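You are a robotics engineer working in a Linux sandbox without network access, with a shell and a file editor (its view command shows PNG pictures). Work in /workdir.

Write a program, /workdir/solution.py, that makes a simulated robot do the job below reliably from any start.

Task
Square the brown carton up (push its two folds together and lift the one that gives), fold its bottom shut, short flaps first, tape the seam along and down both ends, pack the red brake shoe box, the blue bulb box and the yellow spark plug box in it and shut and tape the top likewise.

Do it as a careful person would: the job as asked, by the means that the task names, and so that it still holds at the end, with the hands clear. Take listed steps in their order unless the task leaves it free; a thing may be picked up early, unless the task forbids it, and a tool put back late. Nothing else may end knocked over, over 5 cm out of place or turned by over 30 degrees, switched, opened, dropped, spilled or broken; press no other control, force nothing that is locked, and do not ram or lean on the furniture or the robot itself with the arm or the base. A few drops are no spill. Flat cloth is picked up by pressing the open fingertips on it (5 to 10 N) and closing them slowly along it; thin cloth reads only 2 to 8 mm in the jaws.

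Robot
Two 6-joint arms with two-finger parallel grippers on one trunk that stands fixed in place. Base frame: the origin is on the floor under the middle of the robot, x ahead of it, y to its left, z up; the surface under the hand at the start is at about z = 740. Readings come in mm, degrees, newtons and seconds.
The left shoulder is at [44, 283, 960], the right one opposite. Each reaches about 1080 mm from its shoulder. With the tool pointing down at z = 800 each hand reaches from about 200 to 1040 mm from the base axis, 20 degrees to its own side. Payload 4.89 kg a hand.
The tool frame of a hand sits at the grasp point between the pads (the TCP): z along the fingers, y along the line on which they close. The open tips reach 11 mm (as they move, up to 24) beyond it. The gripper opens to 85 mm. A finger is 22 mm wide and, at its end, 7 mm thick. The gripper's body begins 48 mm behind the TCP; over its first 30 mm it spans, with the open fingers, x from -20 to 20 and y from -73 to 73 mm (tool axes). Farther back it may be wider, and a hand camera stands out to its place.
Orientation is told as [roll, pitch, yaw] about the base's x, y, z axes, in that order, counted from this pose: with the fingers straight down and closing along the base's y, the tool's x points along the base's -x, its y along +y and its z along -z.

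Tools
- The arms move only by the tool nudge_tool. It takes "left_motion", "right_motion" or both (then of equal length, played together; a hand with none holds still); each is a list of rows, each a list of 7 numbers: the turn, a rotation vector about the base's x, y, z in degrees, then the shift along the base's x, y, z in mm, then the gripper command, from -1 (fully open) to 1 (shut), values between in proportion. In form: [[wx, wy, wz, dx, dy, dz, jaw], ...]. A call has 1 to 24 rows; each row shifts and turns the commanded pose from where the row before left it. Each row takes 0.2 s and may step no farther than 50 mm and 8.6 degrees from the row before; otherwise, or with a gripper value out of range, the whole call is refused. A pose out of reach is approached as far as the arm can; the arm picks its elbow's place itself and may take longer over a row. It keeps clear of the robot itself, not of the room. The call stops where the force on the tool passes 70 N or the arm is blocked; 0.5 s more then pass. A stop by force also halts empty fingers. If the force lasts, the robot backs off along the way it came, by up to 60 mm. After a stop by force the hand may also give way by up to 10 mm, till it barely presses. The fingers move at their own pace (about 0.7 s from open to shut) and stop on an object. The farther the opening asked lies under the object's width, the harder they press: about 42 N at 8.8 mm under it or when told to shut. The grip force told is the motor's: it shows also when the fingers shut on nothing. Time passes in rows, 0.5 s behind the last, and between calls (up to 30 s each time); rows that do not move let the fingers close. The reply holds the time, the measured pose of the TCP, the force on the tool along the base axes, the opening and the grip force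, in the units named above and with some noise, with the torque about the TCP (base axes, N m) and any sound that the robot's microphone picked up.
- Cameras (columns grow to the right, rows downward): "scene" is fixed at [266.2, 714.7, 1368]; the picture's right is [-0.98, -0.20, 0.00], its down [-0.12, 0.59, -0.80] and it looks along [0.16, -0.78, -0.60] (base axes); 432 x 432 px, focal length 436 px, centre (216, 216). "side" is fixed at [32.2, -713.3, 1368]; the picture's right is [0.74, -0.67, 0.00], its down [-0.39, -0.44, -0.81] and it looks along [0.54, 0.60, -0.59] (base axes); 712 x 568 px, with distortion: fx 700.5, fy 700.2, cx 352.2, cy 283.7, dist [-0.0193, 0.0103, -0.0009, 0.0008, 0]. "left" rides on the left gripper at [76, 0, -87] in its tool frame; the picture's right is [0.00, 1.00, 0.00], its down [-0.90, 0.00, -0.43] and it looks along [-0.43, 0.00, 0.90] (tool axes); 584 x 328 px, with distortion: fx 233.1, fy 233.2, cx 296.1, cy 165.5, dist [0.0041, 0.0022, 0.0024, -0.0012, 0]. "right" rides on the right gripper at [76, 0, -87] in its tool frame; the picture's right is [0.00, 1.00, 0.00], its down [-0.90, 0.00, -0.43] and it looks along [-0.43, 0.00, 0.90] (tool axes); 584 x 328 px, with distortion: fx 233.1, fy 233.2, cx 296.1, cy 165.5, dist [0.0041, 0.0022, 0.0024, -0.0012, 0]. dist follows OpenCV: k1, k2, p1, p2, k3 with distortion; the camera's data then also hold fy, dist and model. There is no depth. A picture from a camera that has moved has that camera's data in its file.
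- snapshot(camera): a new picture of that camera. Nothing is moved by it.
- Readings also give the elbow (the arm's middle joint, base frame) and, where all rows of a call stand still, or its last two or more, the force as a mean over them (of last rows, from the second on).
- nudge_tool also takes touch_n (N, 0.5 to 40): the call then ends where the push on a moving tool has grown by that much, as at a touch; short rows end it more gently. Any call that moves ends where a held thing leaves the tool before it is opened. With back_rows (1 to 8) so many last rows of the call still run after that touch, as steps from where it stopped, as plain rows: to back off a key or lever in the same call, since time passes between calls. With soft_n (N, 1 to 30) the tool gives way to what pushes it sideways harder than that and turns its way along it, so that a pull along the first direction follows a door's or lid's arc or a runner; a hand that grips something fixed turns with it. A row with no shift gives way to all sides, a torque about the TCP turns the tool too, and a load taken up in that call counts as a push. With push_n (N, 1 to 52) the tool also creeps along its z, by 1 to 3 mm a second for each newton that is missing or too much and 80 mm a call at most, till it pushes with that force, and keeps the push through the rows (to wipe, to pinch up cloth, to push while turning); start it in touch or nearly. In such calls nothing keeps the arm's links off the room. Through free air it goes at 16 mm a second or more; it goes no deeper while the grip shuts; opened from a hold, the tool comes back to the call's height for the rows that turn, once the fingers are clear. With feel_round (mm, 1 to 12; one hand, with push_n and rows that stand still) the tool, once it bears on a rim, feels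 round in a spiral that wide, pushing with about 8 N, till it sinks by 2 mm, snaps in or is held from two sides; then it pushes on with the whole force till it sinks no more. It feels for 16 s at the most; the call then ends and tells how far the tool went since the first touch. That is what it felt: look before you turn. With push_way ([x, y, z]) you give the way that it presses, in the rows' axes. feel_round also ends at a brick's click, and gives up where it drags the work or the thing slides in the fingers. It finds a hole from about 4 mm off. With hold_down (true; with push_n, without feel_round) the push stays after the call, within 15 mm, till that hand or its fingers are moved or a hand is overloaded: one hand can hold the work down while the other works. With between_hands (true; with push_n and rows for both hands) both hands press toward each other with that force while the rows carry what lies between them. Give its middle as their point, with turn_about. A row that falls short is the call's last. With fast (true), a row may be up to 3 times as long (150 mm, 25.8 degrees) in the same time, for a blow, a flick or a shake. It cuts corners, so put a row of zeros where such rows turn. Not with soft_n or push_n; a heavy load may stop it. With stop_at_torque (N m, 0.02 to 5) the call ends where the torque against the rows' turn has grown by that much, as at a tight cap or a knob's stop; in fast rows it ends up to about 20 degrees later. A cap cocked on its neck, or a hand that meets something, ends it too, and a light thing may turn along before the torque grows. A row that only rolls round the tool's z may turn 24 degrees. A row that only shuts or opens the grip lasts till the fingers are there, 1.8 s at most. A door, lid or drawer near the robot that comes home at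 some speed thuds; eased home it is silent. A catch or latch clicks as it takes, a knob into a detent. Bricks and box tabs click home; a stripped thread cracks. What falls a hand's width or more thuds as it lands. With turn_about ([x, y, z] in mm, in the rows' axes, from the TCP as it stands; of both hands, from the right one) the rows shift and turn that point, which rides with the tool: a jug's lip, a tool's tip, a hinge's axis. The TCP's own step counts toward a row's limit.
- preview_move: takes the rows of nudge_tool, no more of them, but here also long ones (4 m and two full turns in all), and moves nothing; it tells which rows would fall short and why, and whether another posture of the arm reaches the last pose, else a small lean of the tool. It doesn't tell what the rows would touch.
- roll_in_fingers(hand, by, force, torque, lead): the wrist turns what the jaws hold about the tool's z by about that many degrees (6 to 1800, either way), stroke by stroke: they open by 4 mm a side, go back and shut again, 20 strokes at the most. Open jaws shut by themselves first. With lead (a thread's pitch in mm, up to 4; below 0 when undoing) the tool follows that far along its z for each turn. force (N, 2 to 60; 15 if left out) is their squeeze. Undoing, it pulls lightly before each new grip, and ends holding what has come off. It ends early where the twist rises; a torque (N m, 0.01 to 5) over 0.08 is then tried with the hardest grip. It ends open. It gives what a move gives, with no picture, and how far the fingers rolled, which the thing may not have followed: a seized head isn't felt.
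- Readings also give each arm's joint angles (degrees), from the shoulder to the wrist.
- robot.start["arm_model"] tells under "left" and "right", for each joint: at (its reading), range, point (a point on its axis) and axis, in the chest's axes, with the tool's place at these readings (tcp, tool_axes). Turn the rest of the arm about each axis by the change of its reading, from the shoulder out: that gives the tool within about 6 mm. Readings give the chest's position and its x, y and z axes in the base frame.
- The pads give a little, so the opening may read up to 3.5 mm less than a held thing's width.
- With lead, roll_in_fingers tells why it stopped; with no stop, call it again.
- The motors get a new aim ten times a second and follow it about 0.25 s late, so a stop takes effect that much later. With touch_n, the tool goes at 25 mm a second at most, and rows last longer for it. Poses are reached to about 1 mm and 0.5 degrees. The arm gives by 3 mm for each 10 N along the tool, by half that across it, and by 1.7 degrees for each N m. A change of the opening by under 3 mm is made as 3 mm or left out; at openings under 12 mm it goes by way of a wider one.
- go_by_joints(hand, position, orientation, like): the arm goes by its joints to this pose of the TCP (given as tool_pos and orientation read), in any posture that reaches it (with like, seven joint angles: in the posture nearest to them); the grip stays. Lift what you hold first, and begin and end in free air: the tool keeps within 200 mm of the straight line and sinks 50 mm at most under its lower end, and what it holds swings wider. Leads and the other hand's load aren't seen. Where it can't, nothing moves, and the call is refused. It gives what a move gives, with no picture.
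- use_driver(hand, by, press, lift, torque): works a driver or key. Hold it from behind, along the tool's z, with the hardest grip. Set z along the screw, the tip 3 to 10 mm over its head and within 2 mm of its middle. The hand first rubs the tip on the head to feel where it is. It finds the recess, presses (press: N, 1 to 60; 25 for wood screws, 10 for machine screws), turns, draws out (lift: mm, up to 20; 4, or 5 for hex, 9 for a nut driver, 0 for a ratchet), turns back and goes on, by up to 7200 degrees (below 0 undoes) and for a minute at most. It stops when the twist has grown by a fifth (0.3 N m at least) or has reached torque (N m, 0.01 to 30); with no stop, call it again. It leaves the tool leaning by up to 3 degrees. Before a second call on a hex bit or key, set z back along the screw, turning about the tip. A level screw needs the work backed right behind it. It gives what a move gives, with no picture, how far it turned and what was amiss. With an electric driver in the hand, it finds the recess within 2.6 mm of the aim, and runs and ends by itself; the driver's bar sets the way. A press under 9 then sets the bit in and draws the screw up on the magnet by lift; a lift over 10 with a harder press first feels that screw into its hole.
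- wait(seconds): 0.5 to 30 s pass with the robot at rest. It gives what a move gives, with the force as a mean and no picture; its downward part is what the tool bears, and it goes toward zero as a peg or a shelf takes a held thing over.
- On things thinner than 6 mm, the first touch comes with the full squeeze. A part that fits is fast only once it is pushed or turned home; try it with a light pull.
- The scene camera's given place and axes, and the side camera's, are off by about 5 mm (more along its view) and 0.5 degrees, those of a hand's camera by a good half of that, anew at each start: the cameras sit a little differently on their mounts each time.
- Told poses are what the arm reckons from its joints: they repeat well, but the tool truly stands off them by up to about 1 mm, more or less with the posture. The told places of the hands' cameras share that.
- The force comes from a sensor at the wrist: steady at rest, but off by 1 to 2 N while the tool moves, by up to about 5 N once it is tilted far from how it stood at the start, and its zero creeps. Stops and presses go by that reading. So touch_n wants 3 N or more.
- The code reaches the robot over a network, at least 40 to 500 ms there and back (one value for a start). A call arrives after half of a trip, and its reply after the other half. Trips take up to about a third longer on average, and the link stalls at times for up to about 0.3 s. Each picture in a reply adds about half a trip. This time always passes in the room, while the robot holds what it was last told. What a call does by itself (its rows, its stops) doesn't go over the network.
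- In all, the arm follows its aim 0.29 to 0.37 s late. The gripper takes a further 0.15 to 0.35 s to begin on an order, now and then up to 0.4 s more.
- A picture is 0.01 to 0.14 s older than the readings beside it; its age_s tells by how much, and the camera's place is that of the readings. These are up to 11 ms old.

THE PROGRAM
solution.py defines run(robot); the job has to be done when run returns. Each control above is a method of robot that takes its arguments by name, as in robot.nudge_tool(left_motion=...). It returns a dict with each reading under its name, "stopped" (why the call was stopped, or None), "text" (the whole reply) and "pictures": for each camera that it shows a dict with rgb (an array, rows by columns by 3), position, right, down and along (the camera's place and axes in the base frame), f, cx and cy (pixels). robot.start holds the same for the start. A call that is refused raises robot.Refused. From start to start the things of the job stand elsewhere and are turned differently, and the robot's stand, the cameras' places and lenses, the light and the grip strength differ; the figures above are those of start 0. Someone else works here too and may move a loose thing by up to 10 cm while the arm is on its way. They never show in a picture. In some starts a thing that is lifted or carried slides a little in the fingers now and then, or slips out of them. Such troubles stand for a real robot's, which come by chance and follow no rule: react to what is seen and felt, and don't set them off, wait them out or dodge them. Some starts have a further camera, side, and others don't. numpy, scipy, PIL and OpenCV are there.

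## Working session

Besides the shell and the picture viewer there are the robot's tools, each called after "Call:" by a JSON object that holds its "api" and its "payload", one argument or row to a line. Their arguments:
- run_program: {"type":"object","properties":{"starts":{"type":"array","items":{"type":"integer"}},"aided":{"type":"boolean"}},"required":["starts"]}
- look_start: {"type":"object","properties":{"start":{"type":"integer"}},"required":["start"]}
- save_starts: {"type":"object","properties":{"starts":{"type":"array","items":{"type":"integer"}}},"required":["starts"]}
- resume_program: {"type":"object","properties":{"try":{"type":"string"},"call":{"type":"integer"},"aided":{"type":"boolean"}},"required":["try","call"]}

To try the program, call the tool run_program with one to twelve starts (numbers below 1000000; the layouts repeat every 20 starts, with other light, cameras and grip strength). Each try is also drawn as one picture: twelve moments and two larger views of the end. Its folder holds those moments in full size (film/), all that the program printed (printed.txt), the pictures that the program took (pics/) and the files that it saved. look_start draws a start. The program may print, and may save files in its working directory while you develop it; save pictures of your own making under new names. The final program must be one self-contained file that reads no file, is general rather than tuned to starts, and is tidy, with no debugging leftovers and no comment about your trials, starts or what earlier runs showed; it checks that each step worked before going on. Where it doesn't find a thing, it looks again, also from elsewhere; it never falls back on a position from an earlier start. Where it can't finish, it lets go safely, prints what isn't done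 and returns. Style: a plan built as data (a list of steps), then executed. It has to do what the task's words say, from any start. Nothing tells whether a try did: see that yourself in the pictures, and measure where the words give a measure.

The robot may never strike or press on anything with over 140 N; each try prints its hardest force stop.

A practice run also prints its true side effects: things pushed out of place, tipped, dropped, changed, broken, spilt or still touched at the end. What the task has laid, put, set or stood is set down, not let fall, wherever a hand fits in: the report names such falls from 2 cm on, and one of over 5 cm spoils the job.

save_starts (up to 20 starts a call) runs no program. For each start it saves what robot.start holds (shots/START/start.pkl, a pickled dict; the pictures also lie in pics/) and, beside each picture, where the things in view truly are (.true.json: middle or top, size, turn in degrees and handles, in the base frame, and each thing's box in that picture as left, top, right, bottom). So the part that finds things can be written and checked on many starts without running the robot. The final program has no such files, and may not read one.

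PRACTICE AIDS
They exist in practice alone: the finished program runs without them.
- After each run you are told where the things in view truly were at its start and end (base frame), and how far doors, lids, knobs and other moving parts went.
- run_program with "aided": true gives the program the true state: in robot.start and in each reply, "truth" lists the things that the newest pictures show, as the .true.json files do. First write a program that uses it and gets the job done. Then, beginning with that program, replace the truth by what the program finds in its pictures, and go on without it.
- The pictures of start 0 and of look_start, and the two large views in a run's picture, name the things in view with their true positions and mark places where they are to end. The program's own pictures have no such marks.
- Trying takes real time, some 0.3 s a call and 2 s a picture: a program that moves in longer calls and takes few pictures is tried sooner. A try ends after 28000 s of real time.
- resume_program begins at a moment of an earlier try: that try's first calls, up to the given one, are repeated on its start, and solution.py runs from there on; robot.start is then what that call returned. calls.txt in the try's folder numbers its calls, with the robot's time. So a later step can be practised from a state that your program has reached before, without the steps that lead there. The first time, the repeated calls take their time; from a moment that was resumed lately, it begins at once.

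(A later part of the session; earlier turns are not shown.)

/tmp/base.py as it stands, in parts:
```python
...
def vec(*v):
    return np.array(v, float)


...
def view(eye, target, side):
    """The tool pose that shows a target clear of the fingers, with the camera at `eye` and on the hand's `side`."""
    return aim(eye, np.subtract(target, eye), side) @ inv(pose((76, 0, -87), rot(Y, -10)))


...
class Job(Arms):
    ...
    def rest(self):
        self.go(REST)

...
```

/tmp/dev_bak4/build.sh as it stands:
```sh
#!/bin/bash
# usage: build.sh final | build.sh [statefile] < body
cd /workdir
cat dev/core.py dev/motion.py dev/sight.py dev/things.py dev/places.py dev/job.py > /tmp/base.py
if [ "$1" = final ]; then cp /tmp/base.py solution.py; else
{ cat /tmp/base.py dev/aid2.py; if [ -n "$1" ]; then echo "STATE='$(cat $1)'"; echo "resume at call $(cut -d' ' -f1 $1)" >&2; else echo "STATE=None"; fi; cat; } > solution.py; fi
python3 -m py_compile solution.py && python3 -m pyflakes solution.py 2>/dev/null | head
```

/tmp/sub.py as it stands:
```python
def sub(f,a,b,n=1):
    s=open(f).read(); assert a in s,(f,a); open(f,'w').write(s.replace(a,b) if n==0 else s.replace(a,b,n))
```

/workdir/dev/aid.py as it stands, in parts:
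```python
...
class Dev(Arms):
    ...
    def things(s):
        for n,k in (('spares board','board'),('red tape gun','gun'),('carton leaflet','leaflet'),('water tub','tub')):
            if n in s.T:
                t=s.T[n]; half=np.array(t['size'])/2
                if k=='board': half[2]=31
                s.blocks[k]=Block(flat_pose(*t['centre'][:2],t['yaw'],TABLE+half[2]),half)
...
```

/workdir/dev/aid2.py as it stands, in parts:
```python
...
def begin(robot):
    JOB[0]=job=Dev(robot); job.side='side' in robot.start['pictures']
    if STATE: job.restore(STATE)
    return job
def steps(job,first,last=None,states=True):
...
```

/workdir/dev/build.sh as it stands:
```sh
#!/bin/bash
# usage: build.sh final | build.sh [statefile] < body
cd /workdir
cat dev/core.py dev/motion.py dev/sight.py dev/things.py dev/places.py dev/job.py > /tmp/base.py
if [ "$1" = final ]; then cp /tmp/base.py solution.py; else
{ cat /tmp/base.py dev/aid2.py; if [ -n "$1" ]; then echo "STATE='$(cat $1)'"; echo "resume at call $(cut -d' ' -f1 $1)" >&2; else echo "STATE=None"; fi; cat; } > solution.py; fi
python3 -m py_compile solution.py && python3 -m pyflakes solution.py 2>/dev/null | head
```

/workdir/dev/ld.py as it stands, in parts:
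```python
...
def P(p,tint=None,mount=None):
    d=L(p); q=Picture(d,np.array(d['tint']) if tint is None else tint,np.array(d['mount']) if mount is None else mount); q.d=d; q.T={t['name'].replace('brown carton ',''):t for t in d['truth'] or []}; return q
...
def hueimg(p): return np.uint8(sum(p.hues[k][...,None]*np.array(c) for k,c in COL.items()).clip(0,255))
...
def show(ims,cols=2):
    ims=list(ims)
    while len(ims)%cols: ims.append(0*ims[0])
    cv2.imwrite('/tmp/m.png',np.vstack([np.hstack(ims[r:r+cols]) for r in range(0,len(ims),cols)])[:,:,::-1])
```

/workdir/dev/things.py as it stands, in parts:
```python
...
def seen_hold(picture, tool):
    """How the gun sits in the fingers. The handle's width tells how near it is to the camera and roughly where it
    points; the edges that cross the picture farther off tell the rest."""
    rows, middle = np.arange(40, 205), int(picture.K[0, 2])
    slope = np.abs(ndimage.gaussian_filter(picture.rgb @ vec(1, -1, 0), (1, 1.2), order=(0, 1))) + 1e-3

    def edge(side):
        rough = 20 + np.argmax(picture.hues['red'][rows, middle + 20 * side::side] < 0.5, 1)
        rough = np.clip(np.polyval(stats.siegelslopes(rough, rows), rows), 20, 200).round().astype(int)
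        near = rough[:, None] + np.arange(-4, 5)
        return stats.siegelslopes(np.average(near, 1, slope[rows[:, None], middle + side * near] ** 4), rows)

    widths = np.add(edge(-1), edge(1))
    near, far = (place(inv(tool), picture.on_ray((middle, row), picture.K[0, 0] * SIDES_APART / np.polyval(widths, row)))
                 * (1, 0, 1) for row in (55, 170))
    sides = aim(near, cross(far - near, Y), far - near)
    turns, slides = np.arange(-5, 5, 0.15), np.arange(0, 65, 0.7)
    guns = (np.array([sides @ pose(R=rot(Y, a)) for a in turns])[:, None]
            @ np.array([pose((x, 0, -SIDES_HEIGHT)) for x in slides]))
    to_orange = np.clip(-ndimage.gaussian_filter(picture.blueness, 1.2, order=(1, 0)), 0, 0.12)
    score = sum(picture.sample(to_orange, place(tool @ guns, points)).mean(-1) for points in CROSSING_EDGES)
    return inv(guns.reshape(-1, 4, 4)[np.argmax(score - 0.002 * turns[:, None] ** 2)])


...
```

```bash
cd /workdir/runs; awk '/== 5 /,/TROUBLE/' 058_start46/log.txt | cut -c1-200 | head -70
```

```text
[86 196s] == 5 tape the bottom wall 412 {'nudge_tool': 260, 'snapshot': 73, 'wait': 30}
[89 201s]   fit carton (90,-180,[88,88,53,53,0,0,0,0]) (411, -252, -124) q0.93 n17645 err [-1.4, 2.4] 0.6
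[89 201s]   fit carton (90,-180,[90,90,90,90,0,0,0,0]) (409, -253, -125) q0.96 n15211 err [-2.7, 1.1] -0.0
[96 213s] held [-0.1, -0.1, -1.9]
[99 216s]   fit carton (90,-180,[90,90,90,90,0,0,0,0]) (410, -250, -122) q0.87 n27487 err [1.6, 1.3] 0.4
[103 223s]   fit tape gun (0,) (337, -601, -8) q0.88 n6485 err [-0.5, 0.9] 0.8
[105 227s]   touch right 0.0 [0.1, 1.0, -1.1] 
[110 236s] gun in hand [0.0, 0.0, 0.0] g0 20 N 28.4 true [-0.6, -4.3, -1.2] w 22.1
[115 245s] gun in hand [0.0, 0.0, 0.0] g0 20 N 28.6 true [-0.6, -4.0, -1.0] w 22.1
[116 246s]     roller [-152.0, -0.0, -55.6] F [0.4, 1.9, 0.6] M [0.49, -0.06, -0.06] w 22.1 L [0.1, -1.5, 23.7] None
[117 248s]     roller [-152.2, 0.2, -55.6] F [0.6, 1.5, 0.4] M [0.48, -0.04, -0.08] w 22.1 L [-0.3, -1.1, 23.7] None
[118 250s]     roller [-132.9, 0.4, -56.0] F [-0.1, 1.6, 0.5] M [0.51, 0.07, -0.1] w 22.1 L [-0.6, -0.7, 23.7] None
[118 250s]   touch right 19.0 [1.4, -0.8, 0.5] stopped in row 10 (right hand): the force on the tool change
[119 251s]     roller [-132.9, 0.5, -56.7] F [-2.3, 1.8, 0.6] M [0.47, 0.49, -0.16] w 22.1 L [-0.3, -0.9, 24.0] None
[120 252s]     roller [-131.9, 0.5, -57.4] F [-4.6, 1.6, 0.9] M [0.49, 0.81, -0.17] w 22.1 L [-0.5, -1.0, 24.2] None
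[121 253s]     roller [-131.3, 0.1, -57.0] F [-5.5, 1.8, 0.5] M [0.42, 0.92, -0.16] w 22.3 L [-0.1, -1.1, 24.2] None
[122 254s]     roller [-130.7, 0.8, -40.5] F [-4.7, 2.1, -0.4] M [0.55, 0.92, -0.18] w 22.3 L [0.4, -0.8, 23.5] rip
[123 256s]     roller [-130.6, 0.8, -22.7] F [-4.6, 1.7, -0.6] M [0.43, 0.97, -0.21] w 22.3 L [-0.1, -0.9, 23.9] rip
[124 257s]     roller [-130.5, 0.8, -5.1] F [-5.2, 2.0, -0.6] M [0.52, 0.92, -0.12] w 22.3 L [0.4, -1.0, 24.0] rip
[124 257s] rolled [-131.0, 1.0, -40.0] [-130.0, 1.0, -5.0] 3
[126 259s] gun in hand [0.0, 0.0, 0.0] g0 20 N 28.4 true [-1.1, -4.3, -1.7] w 22.1
[127 261s]     roller [-115.0, 0.4, 31.1] F [0.4, 2.4, 0.5] M [0.45, -0.3, -0.02] w 22.1 L [-1.5, -1.2, 24.2] None
[128 262s]     roller [-114.8, 0.1, 31.1] F [0.6, 2.3, 0.4] M [0.45, -0.27, -0.05] w 22.1 L [-0.6, -1.0, 24.0] None
[129 264s]     roller [-114.1, -0.2, 18.2] F [0.5, 2.1, 1.1] M [0.51, -0.28, -0.04] w 22.1 L [-0.4, -1.4, 24.3] rip
[129 264s]   touch right 26.6 [1.5, -1.5, 1.1] stopped in row 7 (right hand): the force on the tool changed
[130 266s]     roller [-118.4, 0.1, 18.4] F [0.8, 2.0, 1.0] M [0.55, -0.3, -0.06] w 22.1 L [-0.4, -0.9, 24.0] None
[131 267s]     roller [-119.2, 0.5, 17.5] F [0.1, 1.7, 3.1] M [0.48, -0.14, -0.04] w 22.1 L [-0.7, -1.1, 24.0] None
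[132 268s]     roller [-120.6, 0.5, 17.0] F [-1.0, 2.4, 4.5] M [0.49, 0.04, 0.0] w 22.1 L [-0.5, -0.9, 23.5] None
[133 269s]     roller [-122.1, 1.4, 15.9] F [-1.6, 3.1, 5.4] M [0.58, 0.24, -0.05] w 22.1 L [-0.5, -0.9, 23.5] None
[134 270s]     roller [-122.2, 1.5, 15.8] F [-2.3, 2.7, 6.1] M [0.56, 0.39, -0.05] w 22.1 L [-0.6, -1.0, 23.9] None
[135 271s]     roller [-122.2, 1.5, 15.8] F [-2.5, 2.8, 5.8] M [0.51, 0.4, -0.04] w 22.1 L [-0.3, -0.9, 24.0] None
[136 272s]     roller [-122.6, 1.5, 15.4] F [-2.6, 3.0, 5.6] M [0.56, 0.44, -0.06] w 22.1 L [-0.3, -1.2, 23.7] None
[137 273s]     roller [-104.9, 0.5, 16.9] F [-2.4, 1.6, 12.3] M [0.42, 0.71, 0.02] w 22.8 L [-0.8, -0.7, 23.9] None
[138 275s]     roller [-82.8, 0.5, 16.9] F [-1.0, 2.0, 12.3] M [0.47, 0.44, 0.01] w 22.8 L [-0.6, -0.8, 23.9] rip
[139 276s]     roller [-83.1, 1.2, 18.0] F [-0.2, 2.4, 5.2] M [0.47, -0.03, -0.01] w 22.1 L [-1.7, -0.9, 2.7] None
[140 277s]     roller [-83.2, 1.3, 18.0] F [0.1, 2.3, 5.0] M [0.52, -0.09, -0.02] w 22.1 L [-1.4, -1.1, 3.1] None
[141 279s]     roller [-83.1, 1.0, 18.1] F [0.3, 2.3, 5.6] M [0.56, -0.15, -0.02] w 22.1 L [-1.7, -1.1, 3.2] None
[142 280s]     roller [-62.3, -0.2, 17.7] F [-2.0, 2.1, 15.6] M [0.46, 0.58, 0.07] w 22.1 L [-1.5, -1.3, 2.9] rip
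[143 282s]     roller [-41.6, 0.1, 17.6] F [-1.3, 2.0, 12.4] M [0.45, 0.39, 0.03] w 22.1 L [-1.2, -1.3, 3.2] rip
[144 284s]     roller [-20.2, -0.5, 17.9] F [-0.6, 2.2, 8.8] M [0.56, 0.14, -0.01] w 22.1 L [-1.0, -1.2, 3.2] rip
[145 285s]     roller [-0.6, -0.3, 17.8] F [-0.6, 2.2, 8.9] M [0.51, 0.12, 0.01] w 22.1 L [-1.3, -1.1, 3.2] rip
[146 286s]     roller [19.3, -0.2, 17.9] F [-0.6, 2.0, 8.5] M [0.47, 0.16, -0.01] w 22.1 L [-1.4, -1.1, 3.5] rip
[147 288s]     roller [38.7, -0.8, 18.1] F [-1.2, 2.3, 9.0] M [0.46, 0.15, 0.07] w 22.1 L [-1.4, -1.1, 3.3] rip
[148 290s]     roller [59.7, -0.3, 17.7] F [-0.5, 2.0, 5.9] M [0.45, -0.02, 0.03] w 22.1 L [-1.2, -1.2, 3.2] rip
[149 291s]     roller [78.1, -0.7, 17.9] F [-0.8, 1.9, 8.6] M [0.46, 0.14, 0.04] w 22.1 L [-1.3, -1.3, 3.2] rip
[150 292s]     roller [78.3, -0.5, 17.8] F [-0.5, 2.0, 8.8] M [0.52, 0.1, 0.02] w 22.1 L [-1.4, -1.2, 2.7] None
[151 295s]     roller [78.5, -0.6, 17.9] F [0.1, 2.1, 9.4] M [0.5, 0.13, -0.05] w 22.1 L [-0.3, -0.9, 0.7] None
[152 296s]     roller [78.5, -0.5, 17.9] F [-0.3, 1.9, 8.6] M [0.45, 0.11, -0.02] w 22.1 L [-0.6, -0.7, 0.9] None
[153 298s]     roller [78.5, -0.6, 17.9] F [0.0, 1.9, 8.9] M [0.45, 0.1, -0.03] w 22.1 L [0.1, -0.6, 1.4] None
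[154 300s]     roller [78.7, -0.1, 17.8] F [-0.3, 2.5, 8.2] M [0.58, 0.09, -0.05] w 22.1 L [0.2, -2.2, 23.8] None
[154 300s] held [0.1, 0.8, -2.2]
[155 302s]     roller [98.3, -1.6, 17.7] F [-0.6, 2.3, 7.6] M [0.45, 0.11, 0.01] w 22.1 L [0.7, -1.8, 24.3] rip
[156 303s]     roller [118.4, -1.5, 17.8] F [-0.4, 2.4, 8.7] M [0.47, 0.15, -0.03] w 22.1 L [0.7, -1.6, 24.1] rip
[156 303s] rolled [-105.0, 0.0, 17.0] [118.0, -1.0, 18.0] 12
[158 307s] gun in hand [10.5, 1.4, -16.1] g0 20 N 28.3 true [0.0, -4.4, -2.2] w 22.1
[159 308s]     roller [152.6, -0.9, -7.7] F [0.0, 2.6, 1.5] M [0.8, -0.56, 0.08] w 22.1 L [-1.9, -1.3, 24.5] None
[160 309s]     roller [152.8, -0.8, -7.9] F [0.1, 2.4, 1.7] M [0.83, -0.56, 0.05] w 22.1 L [-1.3, -0.7, 24.2] None
[161 311s]     roller [138.8, -0.5, -8.3] F [-0.4, 2.1, 1.7] M [0.84, -0.58, 0.1] w 22.1 L [-0.4, -0.0, 24.0] None
[161 311s]   touch right 26.5 [2.0, -0.8, 1.7] stopped in row 7 (right hand): the force on the tool changed
[162 312s]     roller [138.3, -1.3, -5.5] F [0.5, 2.3, 2.0] M [0.89, -0.6, 0.05] w 22.1 L [-1.6, -1.0, 24.3] None
[163 314s]     roller [138.3, -1.7, -7.8] F [4.6, 1.8, 1.8] M [0.87, -1.15, 0.18] w 22.1 L [-1.6, -0.1, 23.6] None
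[164 314s]     roller [136.7, -1.2, -8.2] F [7.4, 2.5, 2.9] M [0.84, -1.32, 0.22] w 22.3 L [-1.8, -0.9, 24.3] None
[165 316s]     roller [136.6, -0.8, -25.4] F [7.1, 2.5, 3.0] M [0.84, -1.32, 0.24] w 22.3 L [-2.1, -1.0, 24.1] None
[166 317s]     roller [136.4, -0.8, -41.4] F [6.6, 1.6, 2.9] M [0.86, -1.27, 0.24] w 22.3 L [-1.8, -1.2, 24.4] None
[167 318s]     roller [136.6, -0.7, -59.0] F [7.1, 1.9, 2.9] M [0.83, -1.32, 0.23] w 22.3 L [-2.2, -1.0, 24.6] None
[168 320s]     roller [149.9, -0.2, -55.4] F [-0.4, 2.5, 1.9] M [0.85, -0.58, 0.11] w 22.3 L [-1.8, -0.9, 24.5] None
[168 320s] TROUBLE tape (0,) no tape is heard coming off the roll
```

```bash
cd /workdir/runs; awk '/== 5 /,/TROUBLE/' 058_start50/log.txt | cut -c1-200 | head -50
```

```text
[84 189s] == 5 tape the bottom wall 390 {'nudge_tool': 248, 'snapshot': 70, 'wait': 29}
[87 194s]   fit carton (90,-180,[88,88,53,53,0,0,0,0]) (413, -261, -124) q0.92 n18194 err [-1.6, 2.1] 0.6
[87 194s]   fit carton (90,-180,[90,90,90,90,0,0,0,0]) (413, -263, 56) q0.94 n15885 err [-1.7, 0.5] 0.6
[94 207s] held [0.4, -0.4, -2.8]
[97 210s]   fit carton (90,-180,[90,90,90,90,0,0,0,0]) (413, -264, -124) q0.88 n27480 err [3.1, -3.1] -2.6
[100 216s]   fit tape gun (0,) (311, -683, 7) q0.85 n6162 err [-3.1, -0.7] 0.5
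[102 221s]   touch right 0.0 [-0.3, 1.1, -1.4] 
[106 228s] gun in hand [0.0, 0.0, 0.0] g0 30 N 28.1 true [-15.7, -24.4, 4.5] w 21.9
[111 238s] gun in hand [0.0, 0.0, 0.0] g0 30 N 27.4 true [-15.8, -24.6, 5.2] w 21.9
[112 239s]     roller [-152.4, 0.5, -56.4] F [-0.8, 1.9, -2.9] M [0.22, -0.12, -0.03] w 21.9 L [1.7, -0.9, 22.9] None
[113 240s]     roller [-152.5, 0.6, -56.3] F [-0.5, 1.8, -2.7] M [0.24, -0.09, -0.06] w 21.9 L [1.2, -0.6, 22.9] None
[114 243s]     roller [-134.3, 0.7, -56.7] F [-2.2, 1.9, -2.5] M [0.28, 0.28, -0.2] w 21.9 L [0.9, -0.8, 22.9] None
[114 243s]   touch right 18.5 [2.8, 0.8, -2.5] stopped in row 10 (right hand): the force on the tool change
[115 244s]     roller [-133.6, 0.2, -56.8] F [-5.1, 2.0, -2.8] M [0.32, 0.99, -0.41] w 21.9 L [1.4, -1.0, 22.9] None
[116 245s]     roller [-132.3, -0.5, -56.8] F [-6.2, 2.3, -2.2] M [0.21, 1.09, -0.44] w 22.5 L [1.9, -0.8, 23.2] None
[117 246s]     roller [-131.9, 0.3, -40.0] F [-6.3, 1.7, -4.6] M [0.14, 0.96, -0.32] w 22.5 L [1.6, -1.1, 22.9] None
[118 248s]     roller [-131.6, 0.0, -21.9] F [-6.4, 1.9, -3.8] M [0.24, 0.98, -0.32] w 22.5 L [1.9, -0.8, 23.1] None
[119 249s]     roller [-131.7, -0.3, -4.9] F [-6.3, 2.2, -3.8] M [0.19, 1.02, -0.34] w 22.5 L [1.9, -0.8, 23.0] None
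[120 250s]     roller [-146.0, -0.2, -2.7] F [-0.7, 2.0, -2.5] M [0.27, -0.11, -0.03] w 21.9 L [1.2, -0.5, 22.9] None
[120 250s] TROUBLE tape (0,) no tape is heard coming off the roll
```

```bash
cd /workdir; ls runs/058_start46/c1[015]*r.png runs/058_start50/c1[01]*r.png; grep "gun in hand" runs/058_start*/log.txt | cut -c6-150; cat dev/t_hold.py; cat dev/ld.py
```

```text
runs/058_start46/c103r.png
runs/058_start46/c110r.png
runs/058_start46/c115r.png
runs/058_start46/c158r.png
runs/058_start50/c100r.png
runs/058_start50/c106r.png
runs/058_start50/c111r.png
058_start40/log.txt:[108 255s] gun in hand [0.0, -0.0, 0.0] g0 18 N 24.0 true [1.0, -7.0, -0.1] w 22.0
058_start40/log.txt:[113 266s] gun in hand [0.0, -0.0, 0.0] g0 18 N 24.8 true [0.5, -6.9, -0.8] w 22.0
058_start40/log.txt:[125 282s] gun in hand [0.0, -0.0, 0.0] g0 18 N 24.9 true [0.2, -6.9, -1.8] w 22.0
058_start40/log.txt:[153 330s] gun in hand [2.9, -2.9, -2.4] g0 18 N 24.0 true [0.4, -7.5, -1.3] w 22.0
058_start40/log.txt:[164 347s] gun in hand [-0.5, -11.1, -0.6] g0 18 N 24.2 true [0.3, -8.6, -2.1] w 22.4
058_start40/log.txt:[168 354s] gun in hand [-0.5, -11.1, -0.6] g0 18 N 24.1 true [-0.5, -8.0, -0.8] w 22.0
058_start40/log.txt:[349 713s] gun in hand [0.0, 0.0, 0.0] g0 16 N 24.8 true [0.1, -8.2, 0.7] w 22.0
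058_start40/log.txt:[353 721s] gun in hand [0.0, 0.0, 0.0] g0 16 N 24.5 true [-0.3, -7.5, -0.3] w 22.0
058_start40/log.txt:[363 736s] gun in hand [-1.7, -11.5, -0.4] g0 16 N 24.3 true [-0.8, -8.6, -1.3] w 22.0
058_start40/log.txt:[389 782s] gun in hand [-1.7, -11.5, -0.4] g0 16 N 24.7 true [-1.3, -8.9, -0.8] w 22.0
058_start40/log.txt:[399 798s] gun in hand [-1.7, -11.5, -0.4] g0 16 N 25.0 true [-1.0, -9.4, -1.0] w 22.4
058_start40/log.txt:[404 807s] gun in hand [-1.7, -11.5, -0.4] g0 16 N 24.7 true [-2.3, -9.7, -0.7] w 22.0
058_start45/log.txt:[122 287s] gun in hand [0.0, 0.0, 0.0] g0 30 N 32.7 true [1.1, -1.7, 0.6] w 22.1
058_start45/log.txt:[126 296s] gun in hand [0.0, 0.0, 0.0] g0 30 N 32.9 true [1.2, -1.5, -0.8] w 22.1
058_start45/log.txt:[138 314s] gun in hand [0.0, 0.0, 0.0] g0 30 N 32.9 true [1.0, -2.2, -0.7] w 22.1
058_start45/log.txt:[166 366s] gun in hand [0.0, 0.0, 0.0] g0 30 N 32.4 true [0.7, -1.6, -0.5] w 22.1
058_start45/log.txt:[177 384s] gun in hand [0.0, 0.0, 0.0] g0 30 N 33.2 true [0.4, -2.4, -0.6] w 22.4
058_start45/log.txt:[181 391s] gun in hand [0.0, 0.0, 0.0] g0 30 N 32.6 true [0.0, -2.6, 0.3] w 22.1
058_start45/log.txt:[386 832s] gun in hand [0.0, -0.0, 0.0] g0 30 N 32.6 true [0.9, -1.1, 0.6] w 22.1
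058_start45/log.txt:[391 843s] gun in hand [0.0, -0.0, 0.0] g0 30 N 32.8 true [1.5, -2.2, 0.5] w 22.1
058_start45/log.txt:[403 861s] gun in hand [0.0, -0.0, 0.0] g0 30 N 32.6 true [0.4, -2.2, -0.1] w 22.1
058_start45/log.txt:[429 910s] gun in hand [0.0, -0.0, 0.0] g0 30 N 33.0 true [1.3, -1.2, 0.1] w 22.1
058_start45/log.txt:[439 927s] gun in hand [0.0, -0.0, 0.0] g0 30 N 32.5 true [-0.6, -2.6, 0.1] w 22.1
058_start45/log.txt:[443 934s] gun in hand [0.0, -0.0, 0.0] g0 30 N 32.4 true [-0.2, -2.6, 0.6] w 22.1
058_start46/log.txt:[110 236s] gun in hand [0.0, 0.0, 0.0] g0 20 N 28.4 true [-0.6, -4.3, -1.2] w 22.1
058_start46/log.txt:[115 245s] gun in hand [0.0, 0.0, 0.0] g0 20 N 28.6 true [-0.6, -4.0, -1.0] w 22.1
058_start46/log.txt:[126 259s] gun in hand [0.0, 0.0, 0.0] g0 20 N 28.4 true [-1.1, -4.3, -1.7] w 22.1
058_start46/log.txt:[158 307s] gun in hand [10.5, 1.4, -16.1] g0 20 N 28.3 true [0.0, -4.4, -2.2] w 22.1
058_start46/log.txt:[174 330s] gun in hand [-1.9, -6.9, -3.0] g0 20 N 28.9 true [-1.6, -7.4, -1.9] w 22.1
058_start46/log.txt:[204 380s] gun in hand [0.0, -0.0, 0.0] g0 20 N 28.4 true [-0.4, -5.1, -0.3] w 22.1
058_start46/log.txt:[207 387s] gun in hand [0.0, -0.0, 0.0] g0 20 N 28.7 true [-0.0, -4.4, -0.4] w 22.1
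058_start46/log.txt:[219 401s] gun in hand [0.0, -0.0, 0.0] g0 20 N 28.0 true [-1.1, -5.0, -0.7] w 22.1
058_start46/log.txt:[251 449s] gun in hand [8.0, 17.2, -16.9] g0 20 N 28.2 true [-2.2, -9.8, -1.4] w 22.1
058_start46/log.txt:[266 473s] gun in hand [-1.0, -9.7, -3.0] g0 20 N 28.3 true [-1.1, -10.2, -2.0] w 22.1
058_start46/log.txt:[296 523s] gun in hand [0.0, 0.0, 0.0] g0 18 N 27.9 true [-0.1, -6.3, -1.5] w 22.1
058_start46/log.txt:[300 530s] gun in hand [0.0, 0.0, 0.0] g0 18 N 29.0 true [0.2, -5.8, -1.0] w 22.1
058_start46/log.txt:[313 546s] gun in hand [0.0, 0.0, 0.0] g0 18 N 28.8 true [-0.8, -6.7, -2.0] w 22.1
058_start46/log.txt:[340 589s] gun in hand [0.0, 0.0, 0.0] g0 18 N 28.5 true [-3.3, -10.8, -2.9] w 22.1
058_start46/log.txt:[351 603s] gun in hand [-2.8, -15.3, -3.4] g0 18 N 28.8 true [-2.1, -12.1, -2.5] w 22.3
058_start46/log.txt:[355 609s] gun in hand [9.5, 13.4, -26.2] g0 18 N 29.3 true [-4.4, -12.6, -2.7] w 22.1
058_start46/log.txt:[535 934s] gun in hand [0.0, 0.0, 0.0] g0 24 N 28.4 true [-0.8, -3.5, -1.0] w 22.1
058_start46/log.txt:[538 941s] gun in hand [0.0, 0.0, 0.0] g0 24 N 28.4 true [-0.2, -3.2, -0.5] w 22.1
058_start46/log.txt:[549 955s] gun in hand [0.0, 0.0, 0.0] g0 24 N 28.5 true [-2.0, -4.1, -0.8] w 22.1
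058_start46/log.txt:[580 1003s] gun in hand [0.0, 0.0, 0.0] g0 24 N 28.2 true [-0.8, -4.6, -0.9] w 22.1
058_start46/log.txt:[590 1017s] gun in hand [-2.2, -6.7, -1.7] g0 24 N 28.7 true [-2.0, -4.6, -1.1] w 22.3
058_start46/log.txt:[594 1023s] gun in hand [-2.2, -6.7, -1.7] g0 24 N 28.1 true [-2.1, -4.7, -1.3] w 22.1
058_start49/log.txt:[113 266s] gun in hand [0.0, -0.0, 0.0] g0 30 N 27.2 true [-0.8, -1.9, 0.6] w 22.0
058_start49/log.txt:[118 277s] gun in hand [0.0, -0.0, 0.0] g0 30 N 26.8 true [-0.7, -1.4, 0.8] w 22.0
058_start49/log.txt:[131 296s] gun in hand [0.0, -0.0, 0.0] g0 30 N 26.8 true [-1.2, -2.4, 1.0] w 22.0
058_start49/log.txt:[163 353s] gun in hand [0.0, -0.0, 0.0] g0 30 N 27.1 true [-0.1, -3.5, 0.5] w 22.0
058_start49/log.txt:[173 370s] gun in hand [0.0, -0.0, 0.0] g0 30 N 27.0 true [-0.8, -3.4, 1.2] w 22.0
058_start49/log.txt:[178 378s] gun in hand [0.0, -0.0, 0.0] g0 30 N 26.8 true [-0.6, -3.3, 0.7] w 22.0
058_start49/log.txt:[360 759s] gun in hand [0.0, 0.0, 0.0] g0 30 N 26.8 true [-1.0, -1.7, 1.1] w 22.0
058_start49/log.txt:[364 768s] gun in hand [-4.1, -3.4, -1.0] g0 30 N 27.0 true [-3.8, -3.3, 1.0] w 22.0
058_start49/log.txt:[376 786s] gun in hand [-4.1, -3.4, -1.0] g0 30 N 26.4 true [-4.2, -4.4, 0.5] w 22.0
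058_start49/log.txt:[403 836s] gun in hand [-4.1, -3.4, -1.0] g0 30 N 26.3 true [-4.4, -4.8, 0.7] w 22.0
058_start49/log.txt:[413 853s] gun in hand [-5.9, -7.9, -0.8] g0 30 N 26.2 true [-5.0, -4.9, 0.6] w 22.0
058_start49/log.txt:[417 860s] gun in hand [-5.9, -7.9, -0.8] g0 30 N 26.8 true [-4.7, -4.6, 0.1] w 22.0
058_start50/log.txt:[106 228s] gun in hand [0.0, 0.0, 0.0] g0 30 N 28.1 true [-15.7, -24.4, 4.5] w 21.9
058_start50/log.txt:[111 238s] gun in hand [0.0, 0.0, 0.0] g0 30 N 27.4 true [-15.8, -24.6, 5.2] w 21.9
058_start50/log.txt:[130 266s] gun in hand [-4.0, -24.2, 8.3] g0 30 N 27.8 true [-3.2, -22.1, 7.4] w 21.9
058_start50/log.txt:[162 322s] gun in hand [0.0, 0.0, 0.0] g0 30 N 27.9 true [-0.1, -3.1, 1.2] w 21.9
058_start50/log.txt:[166 330s] gun in hand [-0.8, -6.2, 2.9] g0 30 N 27.6 true [0.0, -2.8, 1.6] w 21.9
058_start50/log.txt:[177 344s] gun in hand [-0.8, -6.2, 2.9] g0 30 N 27.6 true [-0.6, -3.4, 1.1] w 21.9
058_start50/log.txt:[207 392s] gun in hand [-0.8, -6.2, 2.9] g0 30 N 27.9 true [-0.9, -3.8, 1.6] w 21.9
058_start50/log.txt:[217 407s] gun in hand [-0.8, -6.2, 2.9] g0 30 N 27.8 true [-1.9, -4.0, 0.8] w 21.9
058_start50/log.txt:[221 412s] gun in hand [-0.8, -6.2, 2.9] g0 30 N 27.6 true [-1.7, -3.9, 0.7] w 21.9
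058_start50/log.txt:[401 744s] gun in hand [-1.8, -4.6, 2.0] g0 30 N 27.8 true [-1.6, -2.9, 1.2] w 21.9
058_start50/log.txt:[405 751s] gun in hand [-1.8, -4.6, 2.0] g0 30 N 28.1 true [-1.7, -2.3, 1.3] w 21.9
058_start50/log.txt:[416 765s] gun in hand [-1.8, -4.6, 2.0] g0 30 N 27.9 true [-1.9, -3.6, 0.3] w 21.9
058_start50/log.txt:[442 808s] gun in hand [-1.8, -4.6, 2.0] g0 30 N 28.2 true [-1.7, -3.8, 0.6] w 21.9
058_start50/log.txt:[451 822s] gun in hand [-5.4, -9.1, 0.2] g0 30 N 27.3 true [-5.0, -7.9, -0.4] w 21.9
058_start50/log.txt:[455 828s] gun in hand [-5.4, -9.1, 0.2] g0 30 N 27.6 true [-4.5, -7.9, -0.3] w 21.9
058_start52/log.txt:[208 418s] gun in hand [0.0, 0.0, 0.0] g0 30 N 42.0 true [1.6, -3.6, 1.9] w 22.0
058_start52/log.txt:[211 424s] gun in hand [0.0, 0.0, 0.0] g0 30 N 42.3 true [1.9, -3.7, 0.9] w 22.0
058_start52/log.txt:[222 438s] gun in hand [0.0, 0.0, 0.0] g0 30 N 41.9 true [0.6, -4.2, 1.6] w 22.0
058_start52/log.txt:[248 479s] gun in hand [0.0, 0.0, 0.0] g0 30 N 42.2 true [0.3, -4.5, 0.9] w 22.0
058_start52/log.txt:[258 492s] gun in hand [0.0, 0.0, 0.0] g0 30 N 41.6 true [0.2, -4.7, 1.0] w 22.0
058_start52/log.txt:[262 498s] gun in hand [-0.8, -7.0, 2.8] g0 30 N 41.0 true [0.1, -4.6, 0.8] w 22.0
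058_start53/log.txt:[114 247s] gun in hand [0.0, 0.0, 0.0] g0 26 N 21.7 true [-0.6, -4.4, -0.2] w 22.0
058_start53/log.txt:[120 259s] gun in hand [0.0, 0.0, 0.0] g0 26 N 21.0 true [-0.2, -5.5, -0.3] w 22.0
058_start53/log.txt:[132 274s] gun in hand [0.0, 0.0, 0.0] g0 26 N 21.7 true [-0.6, -6.2, -0.4] w 22.0
058_start53/log.txt:[160 320s] gun in hand [0.0, 0.0, 0.0] g0 26 N 22.1 true [-0.7, -6.2, -0.8] w 22.0
058_start53/log.txt:[172 337s] gun in hand [-1.1, -14.3, -0.1] g0 26 N 21.5 true [0.2, -7.1, -1.3] w 23.1
058_start53/log.txt:[176 343s] gun in hand [-1.1, -14.3, -0.1] g0 26 N 21.9 true [-0.6, -7.3, -1.4] w 22.0
058_start53/log.txt:[356 685s] gun in hand [0.0, 0.0, 0.0] g0 24 N 21.7 true [-0.4, -5.7, -0.5] w 22.0
058_start53/log.txt:[359 692s] gun in hand [0.0, 0.0, 0.0] g0 24 N 21.2 true [-0.3, -5.9, -0.8] w 22.0
058_start53/log.txt:[371 707s] gun in hand [-1.9, -8.4, -0.8] g0 24 N 21.9 true [-0.7, -6.7, -0.9] w 22.0
058_start53/log.txt:[399 752s] gun in hand [-1.9, -8.4, -0.8] g0 24 N 22.3 true [-0.9, -6.5, -1.0] w 22.0
058_start53/log.txt:[409 768s] gun in hand [-1.9, -8.4, -0.8] g0 24 N 21.9 true [-1.6, -7.8, -1.3] w 22.8
058_start53/log.txt:[413 774s] gun in hand [-1.9, -8.4, -0.8] g0 24 N 21.8 true [-1.8, -8.1, -0.7] w 22.0
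import glob,json,sys
exec(open('dev/ld.py').read())
np.set_printoptions(precision=1,suppress=True,linewidth=200)
def data(pat):
  for d in sorted(sum([glob.glob(p) for p in pat],[])):
    for f in sorted(glob.glob(d+'/c*r.json')):
        j=json.load(open(f)); r=j['read']
        if not 18<r['right_grip_width']<23: continue
        t=[t for t in j['truth'] or [] if t['name']=='red tape gun']
        if not t: continue
        t=t[0]; tool=pose(r['right_tool_pos'],Rotation.from_euler('xyz',r['right_orientation'],degrees=True).as_matrix()@DOWN)
        Q=place(inv(tool),[t['centre'],t['handles'][0]]); g=GUN_HOLD
        model=lambda p:pose(g[:3,3]+(p[1],0,p[2]),rot(Y,p[0])@g[:3,:3])
        x=optimize.least_squares(lambda p:(place(inv(model(p)),[(93.3,17.2,0),(0,0,0)])-Q).ravel(),[0,0,0]).x
        yield f[5:-5],P(f[:-5]),tool,model(x),x
if __name__=='__main__':
    E=[]
    for f,p,tool,true,x in data(sys.argv[1:]):
        h=seen_hold(p,tool); e=(place(true@inv(h),ROLLER)-ROLLER)[[0,2]]; E.append(e)
        print(f,'g%.0f'%(30-x[0]),x[1:],e,'<<<' if abs(e[0])>9 or abs(e[1])>6 else '')
    print(np.mean(E,0),np.std(E,0))
import sys,json,pickle,time,glob; exec(open('/tmp/base.py').read())
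def L(p):
    d=json.load(open(p+'.json')); d={k:(np.array(v) if k in('position','right','down','along','dist') else v) for k,v in d.items()}; d['rgb']=cv2.imread(p+'.png')[:,:,::-1].copy()
    d['hidden']=[]; h=d.get('hand')
    if h in HANDS and 'read' in d:
        r=d['read']; T=pose(r[h+'_tool_pos'],Rotation.from_euler('xyz',r[h+'_orientation'],degrees=True).as_matrix()@DOWN); w=r[h+'_grip_width']; H=hand_parts(w)
        if h=='left' and r[h+'_finger_force']>10:
            k=min(BOX_SIZES,key=lambda k:abs(BOX_SIZES[k][1]-w)); H+=[place(inv(box_grip(k,BOX_SIZES[k])),centred(BOX_SIZES[k]))]
        d['hidden']=[place(T,x) for x in H]
    return d
def P(p,tint=None,mount=None):
    d=L(p); q=Picture(d,np.array(d['tint']) if tint is None else tint,np.array(d['mount']) if mount is None else mount); q.d=d; q.T={t['name'].replace('brown carton ',''):t for t in d['truth'] or []}; return q
COL={'table':(0,160,0),'card':(200,150,90),'wood':(240,220,170),'tape':(255,120,0),'red':(255,0,0),'blue':(0,0,255),'yellow':(255,255,0),'grey':(70,70,70),'white':(255,255,255)}
def hueimg(p): return np.uint8(sum(p.hues[k][...,None]*np.array(c) for k,c in COL.items()).clip(0,255))
def draw(p,parts,col=(255,0,255),img=None,k=1):
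    img=cv2.resize(p.rgb,None,fx=k,fy=k,interpolation=cv2.INTER_CUBIC) if img is None else img
    for _,pts in parts: cv2.polylines(img,[cv2.convexHull(np.int32(np.clip(((p.project(pts)+.5)*k-.5)*16,-1e5,1e5)))],True,col,1,cv2.LINE_AA,4)
    return img
def show(ims,cols=2):
    ims=list(ims)
    while len(ims)%cols: ims.append(0*ims[0])
    cv2.imwrite('/tmp/m.png',np.vstack([np.hstack(ims[r:r+cols]) for r in range(0,len(ims),cols)])[:,:,::-1])
```

```bash
cd /workdir; export OMP_NUM_THREADS=1; python3 dev/t_hold.py 'runs/058_*' 'runs/057_*' 'runs/056_*' 'runs/055_*' 2>&1 | grep -n '<<<\|^\[' ; cat > /tmp/t5.py <<'E'
exec(open('dev/ld.py').read())
ims=[]
for f in ['058_start46/c158r','058_start46/c355r','058_start50/c106r']:
    p=P('runs/'+f); ims+= [p.rgb,hueimg(p)]
show(ims,2)
E
python3 /tmp/t5.py
```

```text
14:055_start36/c127r g41 [-11.7  -2.3] [-281.2  230.4] <<<
15:055_start36/c138r g41 [-12.9  -2.5] [-280.7  229. ] <<<
16:055_start36/c166r g40 [-13.3  -2.2] [-314.3  221.1] <<<
17:055_start36/c176r g40 [-13.4  -2.5] [-276.8  229.9] <<<
18:055_start36/c181r g42 [-13.8  -2.7] [-309.5  206.5] <<<
48:058_start40/c153r g30 [-7.5 -1.3] [-4.7  8.9] <<<
72:058_start46/c158r g30 [-4.4 -2.2] [-11.   45.7] <<<
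77:058_start46/c251r g32 [-9.8 -1.4] [-31.8  43.6] <<<
84:058_start46/c355r g34 [-12.6  -2.7] [-36.2  62.5] <<<
103:058_start50/c106r g46 [-24.4   4.5] [-278.3  227.2] <<<
104:058_start50/c111r g46 [-24.6   5.2] [-278.6  226.6] <<<
135:[-14.8  12. ] [64.5 50.5]
```

View /tmp/m.png

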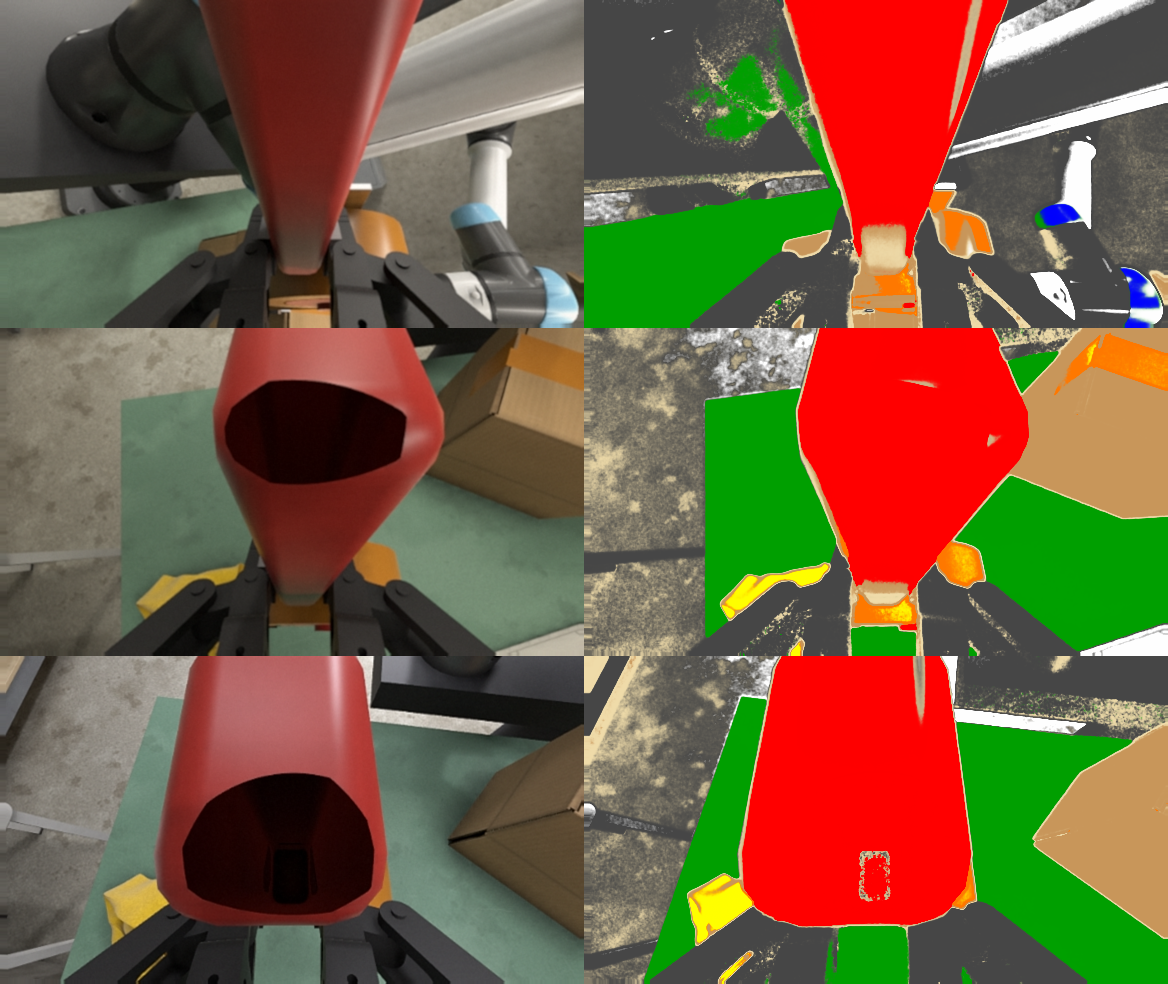

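```bash
cd /workdir; export OMP_NUM_THREADS=1; rm -rf /tmp/dev_bak5; cp -r dev /tmp/dev_bak5; cat > /tmp/e1.py <<'E'
exec(open('/tmp/sub.py').read())
f='dev/things.py'
sub(f,'''    """How the gun sits in the fingers. The handle's width tells how near it is to the camera and roughly where it
    points; the edges that cross the picture farther off tell the rest."""
    rows, middle = np.arange(40, 205), int(picture.K[0, 2])
    slope = np.abs(ndimage.gaussian_filter(picture.rgb @ vec(1, -1, 0), (1, 1.2), order=(0, 1))) + 1e-3

    def edge(side):
        rough = 20 + np.argmax(picture.hues['red'][rows, middle + 20 * side::side] < 0.5, 1)
        rough = np.clip(np.polyval(stats.siegelslopes(rough, rows), rows), 20, 200).round().astype(int)
''','''    """How the gun sits in the fingers; None if it has slid so far that the end of its handle blocks the view.

    The handle's width tells how near it is to the camera and roughly where it points; the edges that cross the picture
    farther off tell the rest."""
    middle = int(picture.K[0, 2])
    slope = np.abs(ndimage.gaussian_filter(picture.rgb @ vec(1, -1, 0), (1, 1.2), order=(0, 1))) + 1e-3
    red = cv2.morphologyEx(picture.hues['red'][:205], cv2.MORPH_CLOSE, np.ones((1, 25), np.uint8)) > 0.5
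    outline = {side: 20 + np.argmin(red[:, middle + 20 * side::side], 1) for side in (-1, 1)}
    rows = np.arange(40 + np.argmax(ndimage.median_filter(outline[-1] + outline[1], 15)), len(red))
    if len(rows) < 30:
        return None

    def edge(side):
        rough = np.polyval(stats.siegelslopes(outline[side][rows], rows), rows).clip(20, 200).round().astype(int)
''')
E
python3 /tmp/e1.py; dev/build.sh <<'E'
def run(robot): steps(begin(robot),0)
E
sed -i 's/h=seen_hold(p,tool); e=/h=seen_hold(p,tool)\n        if h is None: print(f,"g%.0f"%(30-x[0]),x[1:],"NONE <<<"); continue\n        e=/' dev/t_hold.py
python3 dev/t_hold.py 'runs/058_*' 'runs/057_*' 'runs/056_*' 'runs/055_*' 'runs/054_*' 'runs/053_*' 'runs/052_*' 'runs/051_*' 'runs/050_*' > /tmp/h.txt 2>&1; grep -n '<<<\|^\[' /tmp/h.txt; wc -l /tmp/h.txt; grep "46/c355\|46/c158\|46/c251\|50/c130" /tmp/h.txt
```

```text
3:050_start23/c123r g14 [ 2.8 -1.6] [-3.   7.2] <<<
9:050_start23/c373r g14 [ 1.9 -0.3] [-3.8  8.8] <<<
10:050_start23/c400r g14 [ 0.8 -0.3] [-1.9  6.2] <<<
13:050_start31/c119r g9 [2.8 0.2] [ 3.5 -8.5] <<<
19:050_start31/c367r g8 [ 3.8 -0.8] [  4.2 -10.8] <<<
21:050_start31/c383r g8 [3.8 0.8] [-1.8  7.6] <<<
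34:050_start57/c108r g9 [ 3.4 -0.2] [ 3.3 -8.7] <<<
36:050_start57/c127r g9 [ 3.1 -0.2] [-3.   6.6] <<<
39:050_start57/c349r g8 [3.8 0.5] [  3.7 -12. ] <<<
94:052_start36/c109r g11 [2.1 5.2] [  5.8 -15.3] <<<
100:054_start30/c123r g44 [-5.1  0.1] [-168.   203.2] <<<
101:054_start30/c127r g43 [-5.6 -0.9] [-173.2  204.8] <<<
116:055_start36/c127r g41 [-11.7  -2.3] NONE <<<
117:055_start36/c138r g41 [-12.9  -2.5] NONE <<<
118:055_start36/c166r g40 [-13.3  -2.2] NONE <<<
119:055_start36/c176r g40 [-13.4  -2.5] NONE <<<
120:055_start36/c181r g42 [-13.8  -2.7] NONE <<<
205:058_start50/c106r g46 [-24.4   4.5] NONE <<<
206:058_start50/c111r g46 [-24.6   5.2] NONE <<<
237:[-0.6  1.3] [16.  19.3]
237 /tmp/h.txt
058_start46/c158r g30 [-4.4 -2.2] [-0.9  0.5] 
058_start46/c251r g32 [-9.8 -1.4] [-0.9  0.6] 
058_start46/c355r g34 [-12.6  -2.7] [2.9 0.9] 
058_start50/c130r g33 [-22.1   7.4] [ 1.9 -3.4] 
```

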